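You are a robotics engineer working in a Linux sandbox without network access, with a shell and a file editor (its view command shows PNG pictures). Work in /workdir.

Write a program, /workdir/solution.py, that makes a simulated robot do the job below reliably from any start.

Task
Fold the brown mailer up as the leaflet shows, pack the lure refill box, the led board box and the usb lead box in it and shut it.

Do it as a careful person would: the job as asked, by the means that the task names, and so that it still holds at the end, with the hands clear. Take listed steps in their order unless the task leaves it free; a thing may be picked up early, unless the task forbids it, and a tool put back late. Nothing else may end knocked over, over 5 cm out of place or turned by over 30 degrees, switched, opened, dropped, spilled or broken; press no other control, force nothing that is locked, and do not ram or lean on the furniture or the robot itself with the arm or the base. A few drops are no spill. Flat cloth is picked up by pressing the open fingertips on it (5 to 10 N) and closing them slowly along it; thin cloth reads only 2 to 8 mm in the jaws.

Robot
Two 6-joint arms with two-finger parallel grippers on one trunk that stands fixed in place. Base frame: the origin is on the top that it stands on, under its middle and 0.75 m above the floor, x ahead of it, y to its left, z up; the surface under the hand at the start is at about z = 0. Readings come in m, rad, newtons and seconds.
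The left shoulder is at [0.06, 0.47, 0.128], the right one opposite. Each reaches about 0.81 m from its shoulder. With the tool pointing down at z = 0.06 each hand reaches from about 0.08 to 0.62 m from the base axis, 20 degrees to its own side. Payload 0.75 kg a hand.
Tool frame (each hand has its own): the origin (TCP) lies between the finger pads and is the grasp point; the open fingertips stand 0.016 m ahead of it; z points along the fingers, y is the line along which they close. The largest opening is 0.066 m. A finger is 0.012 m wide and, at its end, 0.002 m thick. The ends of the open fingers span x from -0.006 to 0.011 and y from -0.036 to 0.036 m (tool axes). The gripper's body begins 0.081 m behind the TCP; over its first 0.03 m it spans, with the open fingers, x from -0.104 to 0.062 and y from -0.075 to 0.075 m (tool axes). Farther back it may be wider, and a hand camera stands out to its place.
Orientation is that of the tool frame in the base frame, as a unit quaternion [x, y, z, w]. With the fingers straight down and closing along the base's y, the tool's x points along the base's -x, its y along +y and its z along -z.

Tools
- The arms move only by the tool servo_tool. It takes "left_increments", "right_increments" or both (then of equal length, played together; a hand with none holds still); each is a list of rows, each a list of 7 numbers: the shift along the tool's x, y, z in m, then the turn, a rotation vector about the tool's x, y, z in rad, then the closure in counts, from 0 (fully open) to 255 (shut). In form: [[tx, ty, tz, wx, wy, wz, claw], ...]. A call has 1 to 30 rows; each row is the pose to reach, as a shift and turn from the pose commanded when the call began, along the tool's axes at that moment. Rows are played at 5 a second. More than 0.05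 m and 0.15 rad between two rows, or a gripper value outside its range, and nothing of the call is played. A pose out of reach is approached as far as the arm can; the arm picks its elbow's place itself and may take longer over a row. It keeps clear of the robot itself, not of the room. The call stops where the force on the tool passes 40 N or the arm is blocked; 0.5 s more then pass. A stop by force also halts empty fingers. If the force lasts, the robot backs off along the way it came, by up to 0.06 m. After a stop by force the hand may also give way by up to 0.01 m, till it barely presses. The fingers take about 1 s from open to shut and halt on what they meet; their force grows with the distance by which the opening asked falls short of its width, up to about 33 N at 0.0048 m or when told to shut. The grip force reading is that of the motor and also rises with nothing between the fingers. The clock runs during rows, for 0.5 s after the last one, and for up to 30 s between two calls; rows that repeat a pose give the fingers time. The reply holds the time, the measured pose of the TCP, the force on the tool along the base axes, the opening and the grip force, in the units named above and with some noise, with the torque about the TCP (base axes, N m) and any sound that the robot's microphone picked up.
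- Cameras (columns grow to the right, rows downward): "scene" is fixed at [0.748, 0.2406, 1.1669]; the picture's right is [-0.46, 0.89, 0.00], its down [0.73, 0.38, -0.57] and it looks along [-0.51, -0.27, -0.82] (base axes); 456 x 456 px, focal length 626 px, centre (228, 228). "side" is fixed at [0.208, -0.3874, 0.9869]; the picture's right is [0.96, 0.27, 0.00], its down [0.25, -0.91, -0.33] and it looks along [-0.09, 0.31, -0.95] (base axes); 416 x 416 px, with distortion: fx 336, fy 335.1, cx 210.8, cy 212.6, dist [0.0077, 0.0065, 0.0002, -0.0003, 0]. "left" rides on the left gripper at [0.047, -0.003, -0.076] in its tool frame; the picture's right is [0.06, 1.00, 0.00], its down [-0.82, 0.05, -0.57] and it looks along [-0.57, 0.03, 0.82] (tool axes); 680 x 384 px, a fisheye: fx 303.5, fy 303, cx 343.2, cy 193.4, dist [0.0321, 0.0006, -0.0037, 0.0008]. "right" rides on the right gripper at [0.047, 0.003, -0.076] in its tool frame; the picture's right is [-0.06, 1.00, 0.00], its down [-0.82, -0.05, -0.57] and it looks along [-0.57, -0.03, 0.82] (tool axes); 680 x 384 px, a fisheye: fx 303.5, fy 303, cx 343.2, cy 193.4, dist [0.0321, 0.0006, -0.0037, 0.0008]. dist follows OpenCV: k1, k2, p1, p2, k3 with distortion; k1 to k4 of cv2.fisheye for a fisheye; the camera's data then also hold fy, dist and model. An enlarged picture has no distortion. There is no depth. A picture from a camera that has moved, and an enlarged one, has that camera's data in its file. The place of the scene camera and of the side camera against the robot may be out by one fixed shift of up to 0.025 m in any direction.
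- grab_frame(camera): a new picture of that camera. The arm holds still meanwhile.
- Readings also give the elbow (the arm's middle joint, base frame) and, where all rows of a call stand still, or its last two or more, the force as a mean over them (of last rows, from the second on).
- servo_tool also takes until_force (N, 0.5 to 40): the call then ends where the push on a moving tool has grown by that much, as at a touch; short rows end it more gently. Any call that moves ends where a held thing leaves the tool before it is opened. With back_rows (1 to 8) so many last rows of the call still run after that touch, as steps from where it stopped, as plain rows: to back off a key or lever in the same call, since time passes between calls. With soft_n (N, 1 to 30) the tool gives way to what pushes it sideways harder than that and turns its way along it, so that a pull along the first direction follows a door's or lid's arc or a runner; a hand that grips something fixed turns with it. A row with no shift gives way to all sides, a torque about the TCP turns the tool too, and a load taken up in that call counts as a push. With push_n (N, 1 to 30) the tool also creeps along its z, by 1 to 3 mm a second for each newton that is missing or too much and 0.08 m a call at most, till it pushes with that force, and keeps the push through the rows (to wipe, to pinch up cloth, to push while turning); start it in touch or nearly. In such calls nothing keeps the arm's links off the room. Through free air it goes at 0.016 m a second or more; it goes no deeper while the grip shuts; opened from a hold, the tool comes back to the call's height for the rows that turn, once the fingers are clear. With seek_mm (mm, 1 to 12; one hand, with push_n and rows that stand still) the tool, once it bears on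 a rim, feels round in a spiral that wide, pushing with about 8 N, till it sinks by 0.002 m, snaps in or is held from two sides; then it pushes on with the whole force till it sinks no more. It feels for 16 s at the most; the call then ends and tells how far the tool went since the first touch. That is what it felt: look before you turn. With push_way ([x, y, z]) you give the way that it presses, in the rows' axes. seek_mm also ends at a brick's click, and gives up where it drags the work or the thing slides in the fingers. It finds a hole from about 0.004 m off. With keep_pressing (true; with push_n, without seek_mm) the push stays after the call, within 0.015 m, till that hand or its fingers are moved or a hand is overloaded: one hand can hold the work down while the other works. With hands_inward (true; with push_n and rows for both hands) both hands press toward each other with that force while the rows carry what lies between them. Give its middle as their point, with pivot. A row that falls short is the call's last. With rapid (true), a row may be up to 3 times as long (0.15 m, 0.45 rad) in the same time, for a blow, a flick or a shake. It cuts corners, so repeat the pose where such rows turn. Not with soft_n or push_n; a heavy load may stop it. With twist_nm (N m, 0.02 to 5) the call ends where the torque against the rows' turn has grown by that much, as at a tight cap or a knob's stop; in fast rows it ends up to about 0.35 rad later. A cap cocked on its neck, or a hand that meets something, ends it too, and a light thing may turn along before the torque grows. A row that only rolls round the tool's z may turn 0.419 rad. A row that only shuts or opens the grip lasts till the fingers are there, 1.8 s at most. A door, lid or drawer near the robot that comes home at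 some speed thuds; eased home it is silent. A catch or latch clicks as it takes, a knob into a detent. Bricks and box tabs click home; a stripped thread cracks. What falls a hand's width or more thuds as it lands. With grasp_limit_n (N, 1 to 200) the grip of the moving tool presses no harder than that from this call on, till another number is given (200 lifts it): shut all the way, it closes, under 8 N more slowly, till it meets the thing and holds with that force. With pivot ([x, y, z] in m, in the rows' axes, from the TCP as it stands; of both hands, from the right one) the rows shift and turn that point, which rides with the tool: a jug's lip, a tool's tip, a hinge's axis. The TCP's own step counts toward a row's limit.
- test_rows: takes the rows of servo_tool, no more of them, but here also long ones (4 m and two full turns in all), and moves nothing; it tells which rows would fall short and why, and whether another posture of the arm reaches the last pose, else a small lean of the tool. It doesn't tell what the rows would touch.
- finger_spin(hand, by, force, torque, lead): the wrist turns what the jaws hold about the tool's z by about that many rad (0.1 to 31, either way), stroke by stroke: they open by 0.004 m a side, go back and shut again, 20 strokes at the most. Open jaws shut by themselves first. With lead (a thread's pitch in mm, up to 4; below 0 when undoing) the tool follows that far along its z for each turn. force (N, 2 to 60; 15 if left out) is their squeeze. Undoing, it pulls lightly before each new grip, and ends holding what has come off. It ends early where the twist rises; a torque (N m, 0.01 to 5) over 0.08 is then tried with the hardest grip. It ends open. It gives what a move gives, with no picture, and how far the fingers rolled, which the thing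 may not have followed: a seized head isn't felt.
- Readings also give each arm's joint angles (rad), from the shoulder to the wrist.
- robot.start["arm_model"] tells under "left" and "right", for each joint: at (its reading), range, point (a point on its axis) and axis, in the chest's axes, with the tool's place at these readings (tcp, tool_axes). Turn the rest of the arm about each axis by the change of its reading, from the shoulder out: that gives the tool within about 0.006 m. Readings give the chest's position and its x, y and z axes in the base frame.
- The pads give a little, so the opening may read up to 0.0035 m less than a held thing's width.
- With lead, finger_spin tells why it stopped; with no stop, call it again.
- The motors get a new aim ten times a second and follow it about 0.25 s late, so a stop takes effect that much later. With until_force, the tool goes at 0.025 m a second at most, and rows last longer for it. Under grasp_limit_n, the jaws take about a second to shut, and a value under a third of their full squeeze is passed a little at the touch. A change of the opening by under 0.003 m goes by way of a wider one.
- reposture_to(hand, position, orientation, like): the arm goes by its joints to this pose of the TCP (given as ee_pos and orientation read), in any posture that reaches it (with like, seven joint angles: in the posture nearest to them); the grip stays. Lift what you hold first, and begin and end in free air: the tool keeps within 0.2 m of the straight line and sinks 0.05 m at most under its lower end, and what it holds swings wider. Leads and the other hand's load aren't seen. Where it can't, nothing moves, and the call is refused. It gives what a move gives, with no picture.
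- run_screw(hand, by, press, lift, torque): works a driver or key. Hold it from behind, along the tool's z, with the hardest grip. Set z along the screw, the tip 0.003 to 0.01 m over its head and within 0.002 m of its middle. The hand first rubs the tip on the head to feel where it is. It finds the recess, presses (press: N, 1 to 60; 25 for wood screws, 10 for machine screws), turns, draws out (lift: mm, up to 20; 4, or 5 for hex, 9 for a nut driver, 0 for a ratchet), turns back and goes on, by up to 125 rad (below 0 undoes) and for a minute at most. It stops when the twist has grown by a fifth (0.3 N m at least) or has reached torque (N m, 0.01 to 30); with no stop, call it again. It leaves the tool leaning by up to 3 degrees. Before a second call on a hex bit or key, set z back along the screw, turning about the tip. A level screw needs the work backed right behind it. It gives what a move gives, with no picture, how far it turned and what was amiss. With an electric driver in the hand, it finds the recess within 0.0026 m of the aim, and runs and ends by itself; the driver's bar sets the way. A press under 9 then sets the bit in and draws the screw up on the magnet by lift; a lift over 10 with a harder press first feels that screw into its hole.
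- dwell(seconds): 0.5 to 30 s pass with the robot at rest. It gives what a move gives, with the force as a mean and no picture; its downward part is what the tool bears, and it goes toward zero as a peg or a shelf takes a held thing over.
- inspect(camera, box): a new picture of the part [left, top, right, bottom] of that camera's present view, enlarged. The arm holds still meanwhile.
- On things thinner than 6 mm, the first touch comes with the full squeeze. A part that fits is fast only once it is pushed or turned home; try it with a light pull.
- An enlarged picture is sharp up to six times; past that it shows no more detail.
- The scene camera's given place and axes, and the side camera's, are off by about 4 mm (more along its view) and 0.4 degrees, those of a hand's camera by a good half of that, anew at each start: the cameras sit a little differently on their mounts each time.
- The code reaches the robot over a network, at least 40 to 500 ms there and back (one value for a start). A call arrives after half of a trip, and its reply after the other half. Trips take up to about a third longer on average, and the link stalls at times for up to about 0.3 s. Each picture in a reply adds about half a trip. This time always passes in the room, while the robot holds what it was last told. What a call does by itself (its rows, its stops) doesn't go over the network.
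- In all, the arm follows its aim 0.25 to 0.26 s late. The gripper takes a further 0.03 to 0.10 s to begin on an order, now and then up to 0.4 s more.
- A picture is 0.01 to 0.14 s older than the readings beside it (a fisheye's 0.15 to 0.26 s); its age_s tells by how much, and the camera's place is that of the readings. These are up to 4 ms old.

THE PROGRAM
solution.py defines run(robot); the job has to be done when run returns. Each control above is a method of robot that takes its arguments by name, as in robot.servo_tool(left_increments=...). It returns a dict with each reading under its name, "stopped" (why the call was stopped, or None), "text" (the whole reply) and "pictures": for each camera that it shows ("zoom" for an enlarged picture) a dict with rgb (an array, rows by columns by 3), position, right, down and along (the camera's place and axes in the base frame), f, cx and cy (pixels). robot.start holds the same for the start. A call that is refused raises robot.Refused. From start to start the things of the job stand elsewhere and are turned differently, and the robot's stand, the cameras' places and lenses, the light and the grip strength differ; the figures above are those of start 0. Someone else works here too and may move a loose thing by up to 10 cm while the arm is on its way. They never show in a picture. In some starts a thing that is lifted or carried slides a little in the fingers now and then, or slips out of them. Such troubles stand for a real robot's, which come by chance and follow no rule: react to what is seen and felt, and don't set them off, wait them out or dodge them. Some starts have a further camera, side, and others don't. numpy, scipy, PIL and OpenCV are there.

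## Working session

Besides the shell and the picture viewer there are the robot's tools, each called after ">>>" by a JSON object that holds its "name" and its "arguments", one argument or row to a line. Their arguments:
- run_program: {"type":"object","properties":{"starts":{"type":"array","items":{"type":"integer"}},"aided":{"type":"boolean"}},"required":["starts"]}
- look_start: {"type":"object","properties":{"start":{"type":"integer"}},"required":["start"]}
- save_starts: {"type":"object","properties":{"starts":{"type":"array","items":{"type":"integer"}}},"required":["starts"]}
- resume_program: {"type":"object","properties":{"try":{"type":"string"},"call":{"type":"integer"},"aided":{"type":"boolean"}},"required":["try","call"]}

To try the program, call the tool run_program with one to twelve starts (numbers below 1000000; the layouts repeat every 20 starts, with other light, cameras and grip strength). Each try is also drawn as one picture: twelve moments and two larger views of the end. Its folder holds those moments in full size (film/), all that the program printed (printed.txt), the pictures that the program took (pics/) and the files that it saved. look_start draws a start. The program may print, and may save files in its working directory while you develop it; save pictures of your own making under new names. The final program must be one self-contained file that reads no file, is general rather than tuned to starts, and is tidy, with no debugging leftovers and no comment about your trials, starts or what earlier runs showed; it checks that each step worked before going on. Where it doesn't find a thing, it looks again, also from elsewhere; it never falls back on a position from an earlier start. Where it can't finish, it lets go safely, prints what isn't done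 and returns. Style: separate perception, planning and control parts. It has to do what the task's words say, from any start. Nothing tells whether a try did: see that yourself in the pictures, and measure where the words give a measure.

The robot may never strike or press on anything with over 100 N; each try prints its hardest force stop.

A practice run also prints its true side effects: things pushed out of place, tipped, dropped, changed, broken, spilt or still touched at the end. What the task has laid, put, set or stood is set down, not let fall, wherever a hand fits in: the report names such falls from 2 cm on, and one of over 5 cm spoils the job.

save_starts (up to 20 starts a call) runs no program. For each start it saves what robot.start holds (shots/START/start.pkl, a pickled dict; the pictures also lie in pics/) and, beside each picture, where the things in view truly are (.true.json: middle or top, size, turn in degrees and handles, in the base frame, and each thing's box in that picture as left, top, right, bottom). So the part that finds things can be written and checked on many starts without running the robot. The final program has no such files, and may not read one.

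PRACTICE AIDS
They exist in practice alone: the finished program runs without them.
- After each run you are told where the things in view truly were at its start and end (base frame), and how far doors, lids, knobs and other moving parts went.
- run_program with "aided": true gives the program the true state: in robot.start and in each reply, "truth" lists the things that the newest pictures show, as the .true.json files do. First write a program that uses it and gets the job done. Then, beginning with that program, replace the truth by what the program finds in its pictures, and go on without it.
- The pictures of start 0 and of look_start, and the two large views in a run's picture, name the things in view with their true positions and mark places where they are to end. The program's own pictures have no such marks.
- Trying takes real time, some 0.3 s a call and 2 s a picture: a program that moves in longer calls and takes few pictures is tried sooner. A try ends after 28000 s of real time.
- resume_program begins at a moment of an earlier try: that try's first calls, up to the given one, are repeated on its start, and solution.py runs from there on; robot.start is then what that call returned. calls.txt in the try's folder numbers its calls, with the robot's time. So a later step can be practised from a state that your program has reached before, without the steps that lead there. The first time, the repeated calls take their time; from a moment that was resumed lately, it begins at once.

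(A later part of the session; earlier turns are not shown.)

```bash
cd /workdir; sed -n 331,640p src/e_strokes.py; cat src/e_umoves.py
```

```text
        return turned(pushed), pushed.behind(names, turned(pushed), *spot(pushed), gap=gap)

    def add(leg, pushed, gap=0.0, back=0.0):
        R, tip = tips(pushed, gap)
        force = push * ramp(pushed.degrees(crease), angle - 30, angle) * pushed.way(name, Z)
        strokes.add(leg, pushed, R, tip - back * R[..., 2], 0, force=force, touching=not gap)

    if lifted:
        slip_under(strokes, shape, *tips(lifted), 24 * outward + 28 * Y)
        add("near", lifted)
    else:
        add("hover", shape, 9, 35)
        add("near", shape, 9)
    for pushed in way[1:]:
        add("fold", pushed)
    for pushed in way[-2::-1]:
        if pushed.folds[crease] > after.folds[crease]:
            add("back", pushed)
    add("back", after, 12)
    add("leave", after, 14, 35)
    return strokes


def rolls(shape, s, lifted=None):
    """Raise a side wall and roll its inner wall in: one finger pushes the inner wall round, the other backs the outer.

    The push comes close to the inner wall's root, so that the top strip's crease gives first and the strip caps the ears.
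    """
    outer, top, inner, ears = ("outer", s), ("top", s), ("inner", s), [("front ear", s), ("back ear", s)]
    first = lifted or shape
    start, bent = first.degrees(outer), first.degrees(top) + first.degrees(inner)
    ways = combinations(along=(-24, -12, 0, 12, 24), aside=(-30, -20, -10, 0, 10, 20, 30), flip=(-1, 1))
    strokes = Strokes([outer, top, inner, *ears], ways, np.abs(ways.aside) / 50 + np.abs(ways.along) / 100)

    def tips(raised, rolled, lean, reach, gap=0.0):
        strip = np.interp(rolled, (bent, max(bent + 1, 102)), (first.degrees(top), 90))
        now = shape.but({outer: raised, top: strip, inner: rolled - strip, **dict.fromkeys(ears if raised > 80 else (), 90)})
        R = leaning(s * X, lean, ways.aside, ways.flip)
        tip, outward = now.behind([inner], R, reach, ways.along, gap=gap), now.way(inner, s * X)
        return now, R, tip + scaled(np.maximum(tip_extent(R, Z) + 4 - tip[:, 2], 0) / max(outward[2], 0.3), outward)

    def add(leg, raised, rolled, lean, reach, opening=None, gap=0.0, back=0.0):
        now, R, tip = tips(raised, rolled, lean, reach, gap)
        if opening is None:
            opening = min((OUTER_X + 2.5 - np.median(s * tip[:, 0])) / np.cos(rad(lean)), OPEN)
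        strokes.add(leg, now, R, tip - back * R[..., 2], opening, -ways.flip, touching=not gap)
        return now, R

    reach = np.interp(start + bent, (35, 70), (42, 34))
    if lifted:
        slip_under(strokes, shape, *tips(start, bent, 46, reach)[1:], 32 * s * X)
        add("near", start, bent, 46, reach, 0)
    else:
        add("hover", start, bent, 46, reach, 0, gap=4, back=30)
        add("near", start, bent, 46, reach, 0, gap=4)
    for raised, opening in zip(np.linspace(start, 90, 6)[1:], (0, 0, 15, 40, 55)):
        add("raise", raised, bent + 6, 48 - raised / 12, 40 - raised / 5.5, opening)
    for rolled, opening in zip(np.linspace(bent + 6, max(bent + 12, 98), 4)[1:], (55, 50, None)):
        add("fold", 90, rolled, 42 - rolled / 12, 24, opening)
    add("fold", 90, 112, 24, 28)
    add("finish", 90, 130, 15, 36)
    add("finish", 90, 148, 6, 42)
    done, R = add("finish", 90, 165, 0, 44)
    done = done.but({top: 90, inner: 90})
    middle = done.at(outer, 21, ways.along, (TOP_X - INNER_X) / -2)
    strokes.add("finish", done, R, middle, 10, squeeze=10)
    strokes.add("open", done, R, middle, 30)
    strokes.add("open", done, R, middle + 14 * s * X + 6 * Z, OPEN)
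    strokes.add("leave", done, R, middle + 14 * s * X + 62 * Z, OPEN)
    return strokes


def presses(shape, xs, ys, push=16.0, leans=(0, 16, 32, 46), turns=range(0, 360, 45), level=CARD, opening=0, leg="grip"):
    """Hold the mailer by pressing the fingertips on card that lies flat, or on top of a side wall."""
    ways = combinations(x=xs, y=ys, azimuth=range(0, 360, 30), lean=leans, roll=(0, 180) if opening else turns)
    ways = ways[(ways.lean > 0) | (ways.azimuth == 0) | bool(opening)]
    strokes = Strokes([(part, s) for part in ("outer", "top", "inner") for s in SIDES] * (level > CARD), ways, ways.lean / 80)
    R = pointing(ways.azimuth, ways.lean, ways.roll)
    tip = np.column_stack([ways.x, ways.y, level + tip_extent(R, Z)])
    strokes.add("hover", shape, R, tip + 12 * Z - 25 * R[..., 2], opening)
    strokes.add("near", shape, R, tip + 5 * Z, opening)
    strokes.add("set", shape, R, tip, opening, force=-push / 5 * Z)
    strokes.add(leg, shape, R, tip, opening, force=-push * Z)
    strokes.add("leave", shape, R, tip + 5 * Z, opening)
    strokes.add("leave", shape, R, tip + 12 * Z - 25 * R[..., 2], opening)
    return strokes


def backstops(shape):
    """Keep the mailer from sliding back by standing both open fingertips against its back wall."""
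    ways = combinations(x=(-30, 0, 30), lean=(44, 50, 56), flip=(-1, 1))
    strokes = Strokes(["back"], ways, np.abs(ways.x) / 100)
    R = leaning(X, 0, -ways.lean, ways.flip)
    tips = shape.at("back", 45, ways.x, -CARD / 2) + scaled(tip_extent(R, Y), Y)
    for leg, gap, back in (("hover", 10, 30), ("near", 6, 0), ("grip", -1.5, 0), ("leave", 10, 30)):
        strokes.add(leg, shape, R, tips + gap * Y - back * R[..., 2], OPEN)
    return strokes


def clasps(shape, name, angle, reach, y, asides, wait):
    """Fold a flap onto its panel: one finger pushes it round, the other goes behind the panel, and the jaws close on both.

    y tells where the fingertips are in the flat blank. The hand leans from the side toward the blank's end by one of the asides.
    """
    s, parent = name[1], PANELS[name].parent
    start, rest = shape.degrees(name), settled(angle)
    ways = combinations(aside=asides, swing=(0, 14, 28), flip=(-1, 1))
    strokes = Strokes([name, parent], ways, np.abs(ways.aside - np.mean(asides)) / 80 + ways.swing / 60, wait=wait)

    def add(leg, folded, gap=0.0, back=0.0):
        now, out = shape.but({name: folded}), np.interp(folded, (0, 120, 160), (112, 96, 88))
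        R = shape.way(parent, leaning(s * X, out + ways.swing * ramp(folded, 90, 0), -s * np.sign(y) * ways.aside, ways.flip))
        tip = now.behind([name], R, reach, -s * y, gap=gap) if folded < 125 else now.at(name, reach, -s * y, -CARD / 2)
        height = reach * np.sin(rad(folded)) + CARD
        opening = min(ramp(folded, 25, 60) * (height + 24 * ramp(folded, 140, 100) + gap), OPEN)
        strokes.add(leg, now, R, tip - back * R[..., 2], opening, -ways.flip, squeeze=1.5 * (folded > 125), touching=not gap)

    add("hover", start, 9, 40)
    add("near", start, 9)
    for folded in (15, 30, 45, 60, 80, 100, 120, 140):
        if folded > start + 5:
            add("fold", folded)
    add("fold", angle)
    for folded in (140, 120):
        add("back", folded)
    add("back", rest, 8)
    add("leave", rest, 10, 40)
    return strokes


def lid_angle(shape):
    """How far the lid has come down from upright, in degrees."""
    return shape.degrees("back") + shape.degrees("lid") - 90


def closes(shape, extra):
    """Bring the lid down by its tuck flap, with one fingertip leading the flap in behind the front wall.

    The other fingertip then takes over on the lid and presses it home.
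    """
    ways = combinations(along=(-30, 0, 30), aside=(-30, -15, 0, 15, 30), flip=(-1, 1))
    strokes = Strokes(["tuck", "lid", "front"], ways, np.abs(ways.aside) / 50 + np.abs(ways.along) / 100, wait=20)
    first, bent = lid_angle(shape), shape.degrees("tuck")

    def add(leg, name, lid, tuck, lean, push=0.0, gap=0.0):
        now = shape.but({"lid": lid + 90 - shape.degrees("back"), "tuck": tuck})
        R, normal = leaning(-Y, lean, ways.aside, ways.flip), now.way(name, Z)
        reach, finger = (36, ways.flip) if name == "tuck" else (62, -ways.flip)
        tip = now.at(name, reach, ways.along, -CARD / 2) - scaled(6 * np.abs(normal @ R)[:, 0], normal)
        strokes.add(leg, now, R, tip + gap * Z, 60, finger, push * normal)

    if first < TUCKED:
        add("hover", "tuck", first, bent, 0, gap=45)
        add("near", "tuck", first, bent, 0, gap=9)
        for lid, tuck, lean in ((first + 10, bent + 20, 0), (25, 90, 0), (38, 106 + extra, 5), (50, 116 + extra, 12),
                                (60, 119 + extra, 20), (67, 115 + extra, 24)):
            add("fold", "tuck", max(lid, min(first + 8, 52)), max(tuck, bent + 20), lean, 4)
        add("fold", "lid", 68, 104, 10, 2)
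    else:
        add("hover", "lid", first, bent, -8, gap=35)
        add("near", "lid", first, bent, -8, gap=6)
    for lid, lean, push in ((76, 0, 4), (84, -8, 6), (91, -8, 9 + extra / 2)):
        if lid > first:
            add("fold", "lid", lid, 92, lean, push)
    add("open", "lid", 90, 90, -8, gap=4)
    add("leave", "lid", 90, 90, -8, gap=50)
    return strokes


GRASPS = combinations(aside=range(14, 39, 3), flip=(-1, 1))


def picks(parcel, grasps):
    """Lift a small box by its long sides; laid out in that box's frame."""
    strokes = Strokes([], grasps, np.abs(grasps.aside - 20) / 20 + (grasps.flip < 0), grip=(15, 15))
    R, tips = leaning(X, 0, grasps.aside, grasps.flip), 5 * Z
    for leg, back, ahead in (("hover", 85, 32), ("near", 28, 0), ("set", 0, 0)):
        strokes.add(leg, None, R, tips + R @ vec(ahead, 0, -back), OPEN)
    for leg, back in (("grip", 0), ("leave", 85)):
        strokes.add(leg, None, R, tips - back * R[..., 2], parcel.size[0], squeeze=OPEN)
    return strokes


def stows(shape, parcel, level, grasps):
    """Set a small box down in the middle of the mailer, which is filled up to a level. The lid may give way a little."""
    strokes = Strokes([], grasps, np.zeros(len(grasps)))
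    R, tips = leaning(X, 0, grasps.aside, grasps.flip), vec(0, 6, level + 5)
    shape, above = shape.but({"lid": 83 - shape.degrees("back")}), WALL + 28 - level
    for leg, height in (("hover", above), ("near", 10), ("set", -1.5)):
        strokes.add(leg, shape, R, tips + height * Z, parcel.size[0], squeeze=OPEN)
    for leg, height in (("open", 0), ("leave", above)):
        strokes.add(leg, shape, R, tips + height * Z, OPEN)
    return strokes


# ---- Which arm plays which stroke, and where the mailer has to stand for it ----

class Choice(namedtuple("Choice", "cost side strokes index joints")):
    def keys(self, place, *legs):
        return self.strokes.keys(self.index, place, *legs)


Plan = namedtuple("Plan", "cost work hold")


def comfort(q):
    """The cost of playing each row of postures; infinite where the arm cannot."""
    room = joint_room(q).min(-1)
    smooth = np.abs(np.diff(q, axis=-2)).max((-1, -2), initial=0) < 1.3
    cramped = ramp(q[..., 2].max(-1), 2.2, 2.6)
    return np.where((room > 0) & smooth, 2 * ramp(room, 0.45, 0) ** 2 + ramp(q[..., 4].min(-1), 0.8, 0.2) + 1.5 * cramped, np.inf)


class Step:
    """The strokes that would do one step, and the holds of which the other hand has to take one."""

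    def __init__(self, strokes, holds=None, sides=tuple(SHOULDERS)):
        self.strokes, self.holds, self.sides = strokes, holds, sides
        self.held = len(list(itertools.takewhile(lambda phase: phase.leg != "finish", strokes.phases)))
        self.swept = strokes.swept()
        first = strokes.phases[0].shape.frames
        moves = [any(np.abs(phase.shape.frames[name] - first[name]).max() > 0.01 for phase in strokes.phases) for name in NAMES]
        self.moving = self.swept[0][np.array(moves if any(moves) else strokes.touches)[self.swept[1]] & (self.swept[0][:, 2] > 0)]
        if holds and any(phase.leg == "rock" for phase in holds.phases):
            points = holds.shape_after("rock").cloud[0]
            self.moving = np.vstack([self.moving, points[points[:, 2] > 0]])
        while_held = strokes.swept(self.held)
        self.hold_clears = functools.cache(lambda index: holds.above_table[index] and holds.clears(index, while_held))

    def pairings(self):
        """The holding hand's phases, each with those of the working hand that go with it."""
        legs = [phase.leg for phase in self.strokes.phases[:self.held]]
        meanwhile = {"rock": ("hover", "near"), "down": ("near",)}
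        last = self.holds.holding[0]
        return [(last, np.array(legs) != "")] + [(i, np.isin(legs, meanwhile[phase.leg]))
                                                 for i, phase in enumerate(self.holds.phases[:last]) if phase.leg in meanwhile]

    @staticmethod
    def playable(strokes, chain, place):
        indices = np.flatnonzero(strokes.above_table)
        q = chain.joints(place @ strokes.tools[indices])
        costs = comfort(q) + strokes.costs[indices]
        for i in np.argsort(costs)[:np.isfinite(costs).sum()]:
            yield Choice(costs[i], chain.side, strokes, indices[i], q[i])

    def room_left(self, room, places):
        """How far the moving card stays from the fixed things, and the fingertips from the table's rim."""
        tips = self.strokes.tools[0] @ vec(0, 0, TIP, 1)
        spots = np.vstack([PANELS["floor"].outline, tips[tips[:, 2] < 12, :2]])
        return np.minimum(room.card_gap(places, self.moving), room.support(places, spots) + 20)

    def choose(self, chains, room, place, margin=0):
        """The best stroke and arm for it with the mailer at this place, and a hold that keeps out of its way."""
        def free(choice):
            return room.arm_gap(chains[choice.side], choice.joints, choice.strokes.openings, coarse=True).min() > 10 + margin

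        if self.room_left(room, place[None])[0] < -3:
            return None
        options = heapq.merge(*(self.playable(self.strokes, chains[side], place) for side in self.sides), key=lambda c: c.cost)
        grips, best = {}, None
        for work in itertools.islice((c for c in options if self.strokes.sound(c.index) and free(c)), 10):
            if self.holds is None:
                return Plan(work.cost, work, None)
            if best and work.cost > best.work.cost + 0.3:
                break
            other = OTHER[work.side]
            if other not in grips:
                grips[other] = (c for c in self.playable(self.holds, chains[other], place) if self.hold_clears(c.index) and free(c))
            grips[other], holds = itertools.tee(grips[other])
            body = Body(chains[work.side], work.joints[:self.held], self.strokes.openings[:self.held])
            for hold in itertools.islice(holds, 120):
                if best and work.cost + hold.cost > best.cost:
                    break
                if all(body.gaps(Body(chains[other], hold.joints[[i]], self.holds.openings[i]))[meanwhile].min() > 26 + margin
                       for i, meanwhile in self.pairings):
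                    best = Plan(work.cost + hold.cost, work, hold)
        return best

    def promise(self, chains, places):
        """For many places at once, about what the step would cost there if only the arms' reach counted."""
        def least(strokes, good, phases):
            if strokes is None:
                return dict.fromkeys(chains, 0)
            order = np.random.default_rng(0).permutation(np.flatnonzero(strokes.above_table))
            picked = list(itertools.islice(filter(good, order), 30))
            tools = strokes.tools[picked][:, phases]
            return {side: np.concatenate([
                (comfort(chain.joints(part[:, None, None] @ tools)[..., None, :]).max(-1) + strokes.costs[picked]).min(-1, initial=np.inf)
                for part in np.array_split(places, len(places) // 200 + 1)]) for side, chain in chains.items()}

        last = max(i for i, phase in enumerate(self.strokes.phases) if phase.leg in ("fold", "finish", "set"))
        works, holds = least(self.strokes, self.strokes.sound, [1, (1 + last) // 2, last]), least(self.holds, self.hold_clears, [2])
        return np.min([works[side] + holds[OTHER[side]] for side in self.sides], 0)


class Stowing(Step):
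    """A step for the arm that has to fetch a box first, for which it needs room beside the mailer."""

    def __init__(self, strokes, side, source):
        super().__init__(strokes, sides=[side])
        self.source = source

    def room_left(self, room, places):
        spots = (np.linalg.inv(places) @ self.source)[:, :2, 3]
        needed = np.where(self.swept[0][::5, 2] > WALL + 10, 150, 75)
        return (cdist(spots, self.swept[0][::5, :2]) - needed).min(1)


# ---- What is to be done next, by the leaflet's order ----

EARS = [(ear, s) for ear in ("back ear", "front ear") for s in SIDES]
WINGS = [("wing", s) for s in SIDES]
Move = namedtuple("Move", "name crease step")


def front_holds(shape, places, course):
    return pinches(shape, "front", places, course, range(-48, 49, 12))


def rocking(shape, s, degrees):
    """The course on which a hand that holds the front wall tilts the mailer, so that a finger can go in under side s."""
    return [("rock", shape.rocked(s, degrees), NO_FORCE), ("down", shape, NO_FORCE)]


PRIES = [Pry(3, 7.5, 3, 7.5, 15), Pry(3, 5, 3, 9, 15), Pry(4, 6.5, 3, 6.5, 15), Pry(2, 6.5, 2, 9, 15)]


def lifting_front(shape, tries):
    """The fingers keep off the front wall's notch."""
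    start = shape.degrees("front")
    lean, grip = (45, 25) if start > 32 else (52, 16)
    pry = PRIES[tries % len(PRIES)] if start < 6 else Pry(0, grip, 0, grip, 15)
    return Step(scissors(shape, "front", (-62, -30, 30, 62), lean, pry))


def overfolding_front(shape, tries):
    return Step(cracks(shape, "front", (-45, 0, 45), min(158 + 4 * tries, 164)))


def lifting_back(shape, tries, s):
    """Raise back wall and lid together by a wing's far corner, where the back wall's crease is the first to give."""
    level = shape.but({"tipped": 0})
    lifted = level.but({"back": max(shape.degrees("back") + 8, 24)})
    holds = then_straddle(front_holds(shape, (-60, -30, 30, 60), rocking(level, s, 12)), level, 18)
    holds.costs += np.abs(holds.ways.along + s * 60) / 150
    return Step(pushes(level, "back", max(86, lifted.degrees("back") + 10), ["lid", *WINGS], {0: (72, s * 90)}, (46, 52), 5, lifted), holds)


def overfolding_back(shape, tries, s):
    """The fingers take the lid by a wing and then move onto the back wall, so that the lid's own crease holds."""
    spots = {65: (72, s * 95), 110: (22, s * 62), 138: (-9, s * 55)}
    holds = presses(shape, (-158, -146, 146, 158), [0], 14, (20, 30, 40), opening=60)
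    holds.costs += np.abs(holds.ways.x - s * 100) / 500
    return Step(pushes(shape, "back", min(154 + 3 * tries, 160), ["lid", *WINGS], spots, (38, 48, 58, 68), 10, push=12), holds)


def folding_ear(shape, tries, name):
    """Fold an ear so far that it rests square; one that stands out would bar the side wall's way."""
    ear, s = name
    if ear == "front ear":
        strokes = clasps(shape, name, min(165 + 4 * tries, 172), 36, FRONT_Y - 30, (60, 75, 90, 105), 3)
    else:
        spots = {0: (40, -s * (BACK_Y + 30)), 120: (42, -s * (BACK_Y + 24))}
        strokes = pushes(shape, name, min(163 + 4 * tries, 171), [name], spots, (44, 51, 58), 3, follows=(0.3, 0.45, 0.6), gives=12)
    holds = presses(shape, -s * vec(0, 60, 120), (-25, 25), 16)
    holds.costs += np.abs(holds.ways.x) / 400
    return Step(strokes, holds)


def righting_back(shape, tries, s):
    """The side wall's top strip can only cap the ears of walls that stand upright."""
    strokes = pushes(shape, "back", 98, ["lid", *WINGS], {0: (72, s * 95)}, (20, 38, 56), rest=84)
    return Step(strokes, presses(shape, (-120, -45, 45, 120), [-20], 16))


def rolling(shape, tries, s):
    """The front wall is held upright meanwhile, or its ear would prop up the top strip."""
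    inner, places = ("inner", s), s * vec(30, 45, 60)
    course = [("down", shape.but({"front": 90}), -8 * Z)]
    if shape.at(inner, PANELS[inner].length, 0)[2] > 32:
        return Step(rolls(shape, s), front_holds(shape, places, course))
    lifted = shape.but({("outer", s): 14, ("top", s): 6, inner: 6})
    return Step(rolls(shape, s, lifted), front_holds(shape, places, rocking(shape, s, 11 if is_rolled(shape, -s) else 8.5) + course))


def seating(shape, tries, s):
    """Press the rolled wall's tabs into their slots, with the fingertips across its top."""
    strokes = presses(shape, [s * 88], (-8, -16), 18 + 3 * tries, (0, 12, 24), level=WALL + CARD, opening=44, leg="fold")
    strokes.costs += np.where(np.abs(strokes.tools[:, 0, 1, 1]) > 0.99, 0, np.inf)
    return Step(strokes)


def folding_wing(shape, tries, s):
    holds = front_holds(shape, (-60, -46, 46, 60), [("down", shape.but({"front": 90}), -8 * Z)])
    return Step(clasps(shape, ("wing", s), min(160 + 5 * tries, 170), 40, LID_Y + 50, (0, 15, 30, 45), 10), holds)


def folding_tuck(shape, tries):
    """The flap is folded only so far that it springs back against the front wall, which keeps the lid shut."""
    angle = 90 + 10 * tries
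    course = [("fold", led, NO_FORCE) for led in shape.toward({"tuck": angle}, 7)[1:]]
    course += [("back", led, NO_FORCE) for led in shape.but({"tuck": angle}).toward({"tuck": settled(angle)}, 4)[1:]]
    holds = presses(shape, (-89, 89), (0, 18), 14, (36, 48, 60), level=WALL + CARD)
    return Step(pinches(shape, "tuck", (-40, 0, 40), course, range(-60, 61, 15)), holds)


def closing(shape, tries):
    return Step(closes(shape, min(5 * tries, 10)), backstops(shape) if lid_angle(shape) < TUCKED else None)


def packing(shape, parcel, level, place, chains, room):
    """The most comfortable way to lift the box at this place, that place (which may be turned about), and the step to stow it."""
    trial = stows(shape, parcel, level, GRASPS)
    strokes = picks(parcel, GRASPS[[trial.sound(i) for i in range(len(GRASPS))]])
    options = [(pick, turned) for turned in (place, place @ planar(0, 0, np.pi))
               for chain in chains.values() for pick in Step.playable(strokes, chain, turned)]
    for pick, turned in sorted(options, key=lambda option: option[0].cost):
        chain = chains[pick.side]
        if room.arm_gap(chain, chain.joints(pose(p=35 * Z) @ turned @ strokes.tools[pick.index]), OPEN).min() > 0:
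            return pick, turned, Stowing(stows(shape, parcel, level, strokes.ways[[pick.index]]), pick.side, place)
    raise Trouble(f"the {parcel.name} is out of reach")


def bend(shape, s):
    return shape.degrees(("top", s)) + shape.degrees(("inner", s))


def is_rolled(shape, s):
    return shape.degrees(("outer", s)) > 80 and bend(shape, s) > 165


class Agenda:
    """Tells which moves are due for a shape. A crease that has been tried is let off with a little less each time."""

    def __init__(self):
        self.tries, self.clicked = Counter(), set()

    def note(self, move, sounds):
        """Take note of a move that has been made, and of what was heard meanwhile."""
        self.tries[move.name] += 1
        if move.name[0] == "roll":
            self.tries["seat", ("top", move.crease[1])] = 0
        if move.name[0] in ("roll", "seat") and "click" in sounds:
            self.clicked.add(move.crease[1])

    def short(self, shape, crease, name, degrees, leeway=1.5):
        return shape.degrees(crease) < degrees - leeway * self.tries[name, crease]

    def move(self, name, crease, step, *more):
        return Move((name, crease), crease, lambda shape: step(shape, self.tries[name, crease], *more))

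    def walls(self, shape):
        """The moves of which one is due for the four walls to stand; none when they do."""
        short, move = functools.partial(self.short, shape), self.move
        if all(shape.degrees(ear) < 45 for ear in EARS):
            if shape.degrees("back") < 3 and short("front", "lift", 58):
                return [move("lift", "front", lifting_front)]
            if shape.degrees("back") < 3 and short("front", "overfold", 90, 4):
                return [move("overfold", "front", overfolding_front)]
            if shape.degrees("back") < 20 or shape.folds.get("tipped"):
                return [move("lift", "back", lifting_back, s) for s in SIDES]
            if short("back", "overfold", 90, 4):
                return [move("overfold", "back", overfolding_back, s) for s in SIDES]
        open_sides = [s for s in SIDES if not is_rolled(shape, s)]
        for s in set(SIDES) - set(open_sides) - self.clicked:
            if self.tries["seat", ("top", s)] < 2:
                return [move("seat", ("top", s), seating, s)]
        loose = [ear for ear in EARS if ear[1] in open_sides and short(ear, "fold", 81)]
        if loose:
            return [move("fold", ear, folding_ear, ear) for ear in loose if ear[0] == "back ear" or ("back ear", ear[1]) not in loose]
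        if len(open_sides) == 2 and short("back", "right", 83, 3):
            return [move("right", "back", righting_back, s) for s in SIDES]
        return [move("roll", ("inner", s), rolling, s) for s in open_sides]

    def lid(self, shape):
        """The moves of which one is due for the lid to be shut with wings and flap inside; none when it is."""
        if lid_angle(shape) >= 86:
            return []
        if lid_angle(shape) < 35:
            loose = [wing for wing in WINGS if self.short(shape, wing, "fold", 88)]
            if loose:
                return [self.move("fold", wing, folding_wing, wing[1]) for wing in loose]
            if self.short(shape, "tuck", "fold", 30):
                return [self.move("fold", "tuck", folding_tuck)]
        return [self.move("close", "lid", closing)]
```

```bash
cd /workdir; cat src/f_control.py src/g_bench.py
```

```text
# ======================================================================================
# Control
# ======================================================================================

class Slipped(Trouble):
    """What a hand carried has left it."""


Row = namedtuple("Row", "q opening force squeeze", defaults=(NO_FORCE, 0.0))


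class Servo:
    """One soft arm: turns wanted joint angles into commands that allow for sag, friction and a push."""

    FRICTION = vec(4, 14, 8.5, 4, 4.5, 4.5) * 1e-3
    STIFFNESS = vec(100, 265, 227, 30, 37, 20) * 1e3
    SAG = vec(0, 42, 28, 40, 30, 0) * 1e-6

    def __init__(self, side, reading):
        self.side, self.chain = side, Chain(side)
        self.read(reading)
        self.command = pose(np.diag([-1.0, 1, -1]), self.read_pose[:3, 3])
        self.bias, self.slack, self.friction = np.zeros(6), np.zeros(6), self.FRICTION.copy()
        self.aim, self.grip, self.push, self.squeeze = self.read_q, OPEN, NO_FORCE, 0.0
        self.asked, self.loaded, self.boldness = OPEN, False, 1.0

    def read(self, reading):
        side = self.side
        self.read_pose = pose(Rotation.from_quat(reading[side + "_orientation"]).as_matrix(),
                              1000 * np.array(reading[side + "_ee_pos"]))
        self.read_q = self.joints_for(self.read_pose)
        self.opening = 1000 * reading[side + "_opening"]
        self.force = np.array(reading.get(side + "_mean force", reading[side + "_force"]))

    def joints_for(self, read_pose):
        return solve_joints(inverse(self.chain.nominal) @ read_pose)

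    @property
    def q(self):
        return self.read_q + self.chain.zeros

    @property
    def tool(self):
        return self.chain.tool(self.q)

    @property
    def wanted(self):
        """The true joint angles that the last row asked for."""
        return self.aim + self.chain.zeros

    @property
    def row(self):
        return Row(self.wanted, self.grip, self.push, self.squeeze)

    def halt(self):
        """Take note that the robot has dropped the command and stands where it is."""
        self.command, self.aim, self.push = self.read_pose, self.read_q, NO_FORCE
        self.take_up_slack()

    def droop(self, q, force=NO_FORCE):
        """How far the command must lead the joints to carry the hand, and how far to push with this force."""
        T, elbow, wrist, hinges = links(q)
        origins = np.array([0 * elbow, 0 * elbow, elbow, wrist, wrist, wrist])
        weight = np.cross(hinges, apply(T, -120 * Z) - origins)[:, 2]
        return self.SAG * weight + self.bias, np.cross(hinges, apply(T, TIP * Z) - origins) @ force / self.STIFFNESS

    def commands(self, rows):
        """The rows with the pose to command for each; rows are repeated where one step would be too long.

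        A joint's friction opposes its motion or, while it stands, any change of the push.
        """
        out, before, pushed, last = [], self.aim if self.push.any() else self.read_q, self.push, self.command
        for row in rows:
            q = row.q - self.chain.zeros
            sag, strain = self.droop(q, self.boldness * row.force)
            self.slack = np.clip(self.slack + (q - before + 0.4 * self.droop(q, row.force - pushed)[1]) / 0.0015, -1, 1)
            T = self.chain.nominal @ links(q + sag + strain + self.friction * self.slack)[0]
            step = difference(last, T)
            count = int(max(np.linalg.norm(step[:3]) / 47, np.linalg.norm(step[3:]) / 0.143)) + 1
            out += [(row, nudged(last, step * (i + 1) / count)) for i in range(count)]
            before, pushed, last = q, row.force, T
        return out

    def closure(self, row):
        """The gripper's count for a row. Small changes are left out, as the jaws would open to make them."""
        asked = 0 if self.loaded else float(np.clip(row.opening - row.squeeze, 0, OPEN))
        if abs(asked - self.asked) > 3.5 or asked in (0, OPEN):
            self.asked = asked
        return 255 * (1 - self.asked / OPEN)

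    def lead(self):
        return wrap(self.joints_for(self.command) - self.read_q) - self.droop(self.read_q)[0]

    def learn(self, q_before):
        """After a move through free air, bring sag and friction nearer to what the joints did."""
        miss = (self.lead() - self.friction * self.slack) * (np.abs(self.slack) > 0.99)
        miss = np.clip(miss, -0.01, 0.01) * (np.abs(self.read_q - q_before) > 0.002)
        self.bias += 0.35 * miss
        self.friction = np.clip(self.friction + 0.2 * miss * self.slack, 0.5 * self.FRICTION, 1.6 * self.FRICTION)
        self.take_up_slack()

    def take_up_slack(self):
        self.slack = np.clip(self.lead() / self.friction, -1, 1)


class Driver:
    """Plays paths on the robot and keeps its latest readings."""

    def __init__(self, robot):
        self.robot = robot
        self.arms = {side: Servo(side, robot.start) for side in SHOULDERS}
        self.heard = ""

    def note(self, reply):
        for arm in self.arms.values():
            arm.read(reply)
        return reply

    def play(self, side, rows, free=False, **options):
        """Play the rows; tells whether the arm got through all of them."""
        arm = self.arms[side]
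        commands = arm.commands(rows)
        for part in np.array_split(np.arange(len(commands)), -(-len(commands) // 30)):
            (chunk, poses), q_before = zip(*(commands[i] for i in part)), arm.read_q
            steps = [inverse(arm.command) @ T for T in poses]
            increments = [[*(T[:3, 3] / 1000).tolist(), *rotvec(T).tolist(), arm.closure(row)] for T, row in zip(steps, chunk)]
            reply = self.note(self.robot.servo_tool(**{side + "_increments": increments}, **options))
            self.heard += reply["text"]
            arm.command, arm.aim = poses[-1], chunk[-1].q - arm.chain.zeros
            arm.grip, arm.push, arm.squeeze = chunk[-1][1:]
            other_row, parted = self.arms[OTHER[side]].row, re.search(r"row (\d+).*left the tool", reply["text"])
            for pressing in self.arms.values():
                if re.search(pressing.side + " hand.*passed its limit", reply["text"]):
                    pressing.boldness = max(0.7 * pressing.boldness, 0.4)
            if cut_short := reply["stopped"] or "out of reach" in reply["text"]:
                for halted in self.arms.values() if reply["stopped"] else [arm]:
                    halted.halt()
            if arm.loaded and (parted or arm.opening < 25):
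                arm.loaded = False
                raise Slipped(f"a box has slipped out of the {side} hand")
            if parted:
                # Card that merely shifts between the fingers ends a call too.
                rest = [row for row, _ in commands[part[0] + int(parted[1]):]]
                if other_row.force.any():
                    self.play(OTHER[side], [other_row])
                return not rest or self.play(side, rest, **options)
            if cut_short:
                return False
        if free:
            arm.learn(q_before)
        return True

    def swing(self, side, waypoints, opening, squeeze=0.0):
        """Move through free air, straight in joint space from waypoint to waypoint."""
        arm = self.arms[side]
        path = joint_path([arm.wanted, *waypoints], 40, 0.13)
        rows = [Row(q, now, NO_FORCE, squeeze) for q, now in zip(path, openings_along(path, arm.grip, opening))]
        return self.play(side, rows[1:], free=True)

    def follow(self, side, keys, stride=12.0, hold=0, **options):
        """Move the tool in straight lines through the keys."""
        arm = self.arms[side]
        keys = dense([Key(arm.chain.tool(arm.wanted), arm.grip, arm.push, arm.squeeze), *keys], stride, 0.1)[1:]
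        rows = [Row(arm.chain.joints(key.tool), *key[1:]) for key in keys]
        return self.play(side, rows + rows[-1:] * hold, **options)


RAISED = vec(0, -0.6, 1.6, 0, 2.05, 0)
CREDIBLE, SPOTTED = 0.7, 0.5


class Bench:
    """Moves the arms about safely and looks at things; holds what is known of the scene.

    mailer is the mailer as it should be now, and seen as it was last measured; level is how high it is filled.
    """

    def __init__(self, robot):
        self.robot, self.driver = robot, Driver(robot)
        self.arms = self.driver.arms
        self.calibration, self.room, self.mailer, self.seen = Calibration(), None, None, None
        self.firsts = {name: View(picture, name, self.arms[name].read_q if name in SHOULDERS else None)
                       for name, picture in robot.start["pictures"].items()}
        self.fixed = [name for name in self.firsts if name not in SHOULDERS]
        self.first_hands = [arm.tool[:3, 3] for arm in self.arms.values()]
        self.level = CARD
        self.rng = np.random.default_rng(1)

    @property
    def chains(self):
        return {side: arm.chain for side, arm in self.arms.items()}

    @property
    def shape(self):
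        return Shape(self.mailer.folds)

    @property
    def card(self):
        return card_points(self.mailer.frames())

    # ---- Travelling ----

    def surroundings(self, side, other_at=None):
        other = self.arms[OTHER[side]]
        q, opening = other_at or (other.q, other.opening)
        return Surroundings(self.arms[side].chain, self.room, self.card, Body(other.chain, q[None], opening))

    def routes(self, goals, order, clearance):
        """Waypoints for the arms if they go to their goals (posture and opening) in this order, or None."""
        ways = {}
        for side in order:
            arm, (goal, opening) = self.arms[side], goals[side]
            around = self.surroundings(side, goals[OTHER[side]] if ways else None)
            ways[side] = around.route(arm.wanted, goal, (arm.grip, opening), clearance + 22 * arm.loaded)
            if ways[side] is None:
                return None
        return ways

    def travel(self, goals, clearances=(25, 8)):
        """Bring one arm or both to their goals; tells whether there was a way."""
        options = itertools.product(clearances, itertools.permutations(goals))
        ways = next(filter(None, (self.routes(goals, order, clearance) for clearance, order in options)), None)
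        for side, waypoints in (ways or {}).items():
            if not self.driver.swing(side, waypoints, goals[side][1]):
                self.back_off(side)
                return False
        return ways is not None

    def back_off(self, side, opening=None):
        """Draw a hand back along its fingers and a little up."""
        arm = self.arms[side]
        tool, opening = arm.tool, arm.opening if opening is None else opening
        drawn = nudged(tool, vec(*(10 * Z - 45 * tool[:3, 2]), 0, 0, 0))
        self.driver.follow(side, [Key(tool, opening), Key(drawn if joint_room(arm.chain.joints(drawn)) > -0.1 else tool, opening)])

    def parked(self, side):
        """The arm drawn up high, out of the scene camera's way and with its own camera toward the mailer."""
        chain, middle = self.arms[side].chain, self.mailer.place[:3, 3]
        way, swerves = middle - SHOULDERS[side], vec(0, -0.5, 0.5, -1, 1)
        q = RAISED + np.outer(np.clip(np.arctan2(way[1], way[0]) + swerves, -2.1, 2.1), np.eye(6)[0])
        way = middle - chain.tool(q)[:, :3, 3]
        q[:, 5] = wrap(q[:, 0] - np.arctan2(way[:, 1], way[:, 0]))
        eye = self.calibration.camera(self.firsts["scene"])[:3, 3]
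        balls = np.concatenate([chain.spheres(q), (chain.tool(q) @ vec((0, 0, -40, 1), (0, 0, -120, 1)).T)[:, :3].swapaxes(1, 2)], 1) - eye
        misses = np.linalg.norm(np.cross(balls[:, :, None], unit(self.card[::25] - eye)), axis=-1)
        return q[np.argmin(np.mean(misses.min(1) < 75, 1) + 0.06 * np.abs(swerves))]

    def is_parked(self, side):
        arm = self.arms[side]
        return np.abs(arm.wanted - self.parked(side)).max() < 0.3 and arm.grip == OPEN

    def park(self, *sides):
        for _ in range(3):
            goals = {side: (self.parked(side), OPEN) for side in sides if not self.is_parked(side)}
            if not goals or self.travel(goals):
                return
            for side in goals:
                self.back_off(side)
        raise Trouble("an arm finds no way out")

    # ---- Looking ----

    def pixels(self, source, points):
        """Where the points would now lie in a camera's whole picture, and that picture's size."""
        whole = self.firsts[source]
        camera = whole.pose
        if source in SHOULDERS:
            camera = self.arms[source].tool @ inverse(Chain(source).tool(whole.read_q)) @ whole.read_pose
        return whole.project(points, camera), vec(*whole.size)

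    def shoot(self, source, points=None):
        """A view from a camera; enlarged round the points, if any are given and they leave room for that."""
        pixels, size = self.pixels(source, np.zeros((1, 3)) if points is None else points)
        low, high = pixels.min(0), pixels.max(0)
        half = max(0.56 * (high - low).max(), 40)
        if points is None or half > 0.55 * size.min():
            picture = self.robot.grab_frame(camera=source)["pictures"][source]
        else:
            half = min(half, size.min() / 2)
            middle = np.clip((low + high) / 2, half, size - half)
            box = [int(v) for v in (*(middle - half), *(middle + half))]
            picture = self.robot.inspect(camera=source, box=box)["pictures"]["zoom"]
        view = View(picture, source, self.arms[source].read_q if source in SHOULDERS else None)
        view.pose = self.calibration.camera(view)
        view.hide_robot([(arm.chain, arm.q, arm.opening, arm.loaded) for arm in self.arms.values()], source)
        return view

    def glance(self, sources, *creases):
        """Measure the mailer with these cameras as the arms stand; tells whether it and the creases were made out."""
        sight = measure([self.shoot(source, self.card) for source in sources], self.mailer, self.seen)
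        if sight.share < CREDIBLE or sight.doubtful(creases):
            return False
        self.mailer = self.seen = sight.mailer
        return True

    def make_out(self, views):
        """The best fit to the views: of the mailer as expected or as it was before, on its floor or tipped, there or moved far."""
        def guesses():
            shapes = [self.mailer] if self.mailer is self.seen else [self.mailer, self.seen]
            shapes += [shape.folded({"tipped": not shape.folds.get("tipped")}) for shape in shapes if 0 < shape.folds["back"] < rad(65)]
            yield self.mailer, self.seen
            yield from ((shape, shape) for shape in shapes if shape.folds.get("tipped") != self.mailer.folds.get("tipped"))
            for shape in shapes if best.share < 0.7 else ():
                found = relocate(views, shape)
                yield found, self.seen.moved(found.place) if shape is self.mailer else found
            yield best.mailer, best.mailer

        best = None
        for guess in guesses():
            best = max(filter(None, (best, measure(views, *guess))), key=lambda sight: sight.share)
            if best.share >= 0.85:
                break
        return best

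    def observe(self, *creases):
        """Measure the mailer with the arms out of the way, and from elsewhere till the creases are certain."""
        self.park(*SHOULDERS)
        views = [self.shoot(source, self.card) for source in ("scene", *SHOULDERS)]
        for attempt in range(5):
            sight = self.make_out(views)
            if sight.share >= CREDIBLE:
                self.mailer = sight.mailer
                if not sight.doubtful(creases) or attempt >= 2:
                    self.seen = self.mailer
                    return
            points = self.card[CARD_PANELS == NAMES.index((sight.doubtful(creases) or ["floor"])[0])]
            views.append(self.peer(points, [view.pose[:3, 3] for view in views], self.card))
        raise Trouble("the mailer cannot be made out")

    def peer(self, points, eyes, framed):
        """A hand camera's view of the points, from a free place that shows them and is far from the eyes used so far."""
        options = []
        for side, chain in self.chains.items():
            q = viewpoints(chain, points.mean(0), (260, 380), (0, 60), 300, self.rng)[:25]
            for posture in q[self.surroundings(side).gaps(q, OPEN) > 50] if len(q) else ():
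                eye = apply(chain.tool(posture), CAMERA_AT)
                shown = np.mean(first_hit(self.mailer.frames(), eye, points)[1] > 0.98)
                options.append((shown * min(cdist([eye], eyes).min(), 250), side, posture))
        for _, side, posture in sorted(options, key=lambda option: -option[0])[:4]:
            if self.travel({side: (posture, OPEN)}, (25,)):
                view = self.shoot(side, framed)
                self.park(side)
                return view
        raise Trouble("no hand can get a better look")

    def is_inside(self, places):
        return box_gap(apply(inverse(self.mailer.place), places[..., :3, 3])[..., :2], vec(OUTER_X, BACK_Y)) < 0

    def support(self, places):
        """The height of what a small box would stand on at these places."""
        on_board = box_gap(apply(inverse(self.room.board), places[..., :3, 3])[..., :2], BOARD_SIZE[:2] / 2) < 0
        return np.where(self.is_inside(places), self.level, BOARD_SIZE[2] * on_board)

    def locate(self, parcel, near):
        """The place of a small box; the search widens round a pose, with ever more views."""
        region = near[:3, 3] * vec(1, 1, 0) + rim_spots(vec(130, 130), 0, 20, 3)
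        views = [self.shoot(source, region) for source in self.fixed]
        for attempt, reach in enumerate((130, 200, 200, 300, 300)):
            if attempt == 1:
                self.park(*SHOULDERS)
                views = [self.shoot(source) for source in self.firsts]
            elif attempt:
                views.append(self.peer(region, [view.pose[:3, 3] for view in views], None))
            found = find_parcel(views, parcel, near, reach, self.support)
            if found.score > SPOTTED:
                return found.place
        raise Trouble(f"the {parcel.name} is not to be found")

    # ---- Getting to know the scene ----

    def survey(self):
        """Draw the arms up, find blank, board and leaflet, and calibrate arms and cameras against the blank."""
        for side, arm in self.arms.items():
            self.driver.swing(side, [np.append(arm.q[0], RAISED[1:])], OPEN)
        for _ in range(3):
            views = [self.shoot(source) for source in self.fixed]
            self.mailer = self.seen = Mailer(self.search(views, find_blank, "the mailer's blank"))
            for side in SHOULDERS:
                self.driver.swing(side, [self.parked(side)], OPEN)
                views.append(self.shoot(side))
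            self.furnish(views)
            if self.calibrate():
                for view in views:
                    view.pose = self.calibration.camera(view)
                return self.furnish(views)
        raise Trouble("the cameras cannot be calibrated against the blank")

    def search(self, views, finder, what):
        """The place of a thing; while the views don't show it, the raised hands look round and add more."""
        for waist, side in [*itertools.product((0, 0.9, -0.9, 1.9, -1.9), SHOULDERS), (None, None)]:
            found = finder(views)
            if found.score > (0.6 if side else 0.4):
                return found.place
            if side:
                inward = -np.sign(SHOULDERS[side][1])
                self.driver.swing(side, [np.append(np.clip(inward + waist, -2.15, 2.15), RAISED[1:])], OPEN)
                views.append(self.shoot(side))
        raise Trouble(f"{what} is not to be found")

    def furnish(self, views):
        board = self.search(views, functools.partial(find_board, blank=self.mailer), "the board")
        leaflet = self.search(views, functools.partial(find_leaflet, blank=self.mailer), "the leaflet")
        self.room = Room(self.mailer.place, board, leaflet, self.first_hands)

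    def calibrate(self):
        """Look at the flat blank from many postures; tells whether all went well and the blank lay still."""
        def use(view):
            self.calibration.sight(view, self.mailer)
            self.mailer = self.seen = self.calibration.solve(self.mailer)
            for name, arm in self.arms.items():
                arm.chain = Chain(name, self.calibration.errors[name])

        self.calibration = Calibration()
        for source in self.fixed:
            use(self.shoot(source, self.card))
        for side, arm in self.arms.items():
            visited = []
            while self.calibration.count(side) < 7 and len(visited) < self.calibration.count(side) + 5:
                visited.append(self.fresh_viewpoint(side, visited))
                if self.travel({side: (visited[-1], OPEN)}, (25,)):
                    use(self.shoot(side))
            self.park(side)
        before = self.mailer
        return min(map(self.calibration.count, SHOULDERS)) == 7 and self.glance(self.fixed) and before.offset(self.mailer) < 5

    def fresh_viewpoint(self, side, visited):
        """A free posture that shows the blank and differs most from the visited ones."""
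        chain, around = self.arms[side].chain, self.surroundings(side)
        targets = apply(self.mailer.place, self.rng.uniform((-70, -20, 0), (70, 110, 0), (3000, 3)))
        farthest = 300 if visited else 380
        q = viewpoints(chain, targets, (farthest - 110, farthest), (0, 55), len(targets), self.rng)
        scale = vec(3, 2, 2, 1.5, 1.5, 0.7)
        novelty = cdist(q * scale, np.array(visited) * scale).min(1) if visited else -np.abs(q - self.parked(side)).sum(1)
        for candidate in q[np.argsort(-np.minimum(novelty, 2.2) - 0.2 * self.rng.random(len(q)))]:
            if around.gaps(candidate[None], OPEN)[0] > 55:
                return candidate
        raise Trouble(f"the {side} hand cannot get a look at the blank")
```

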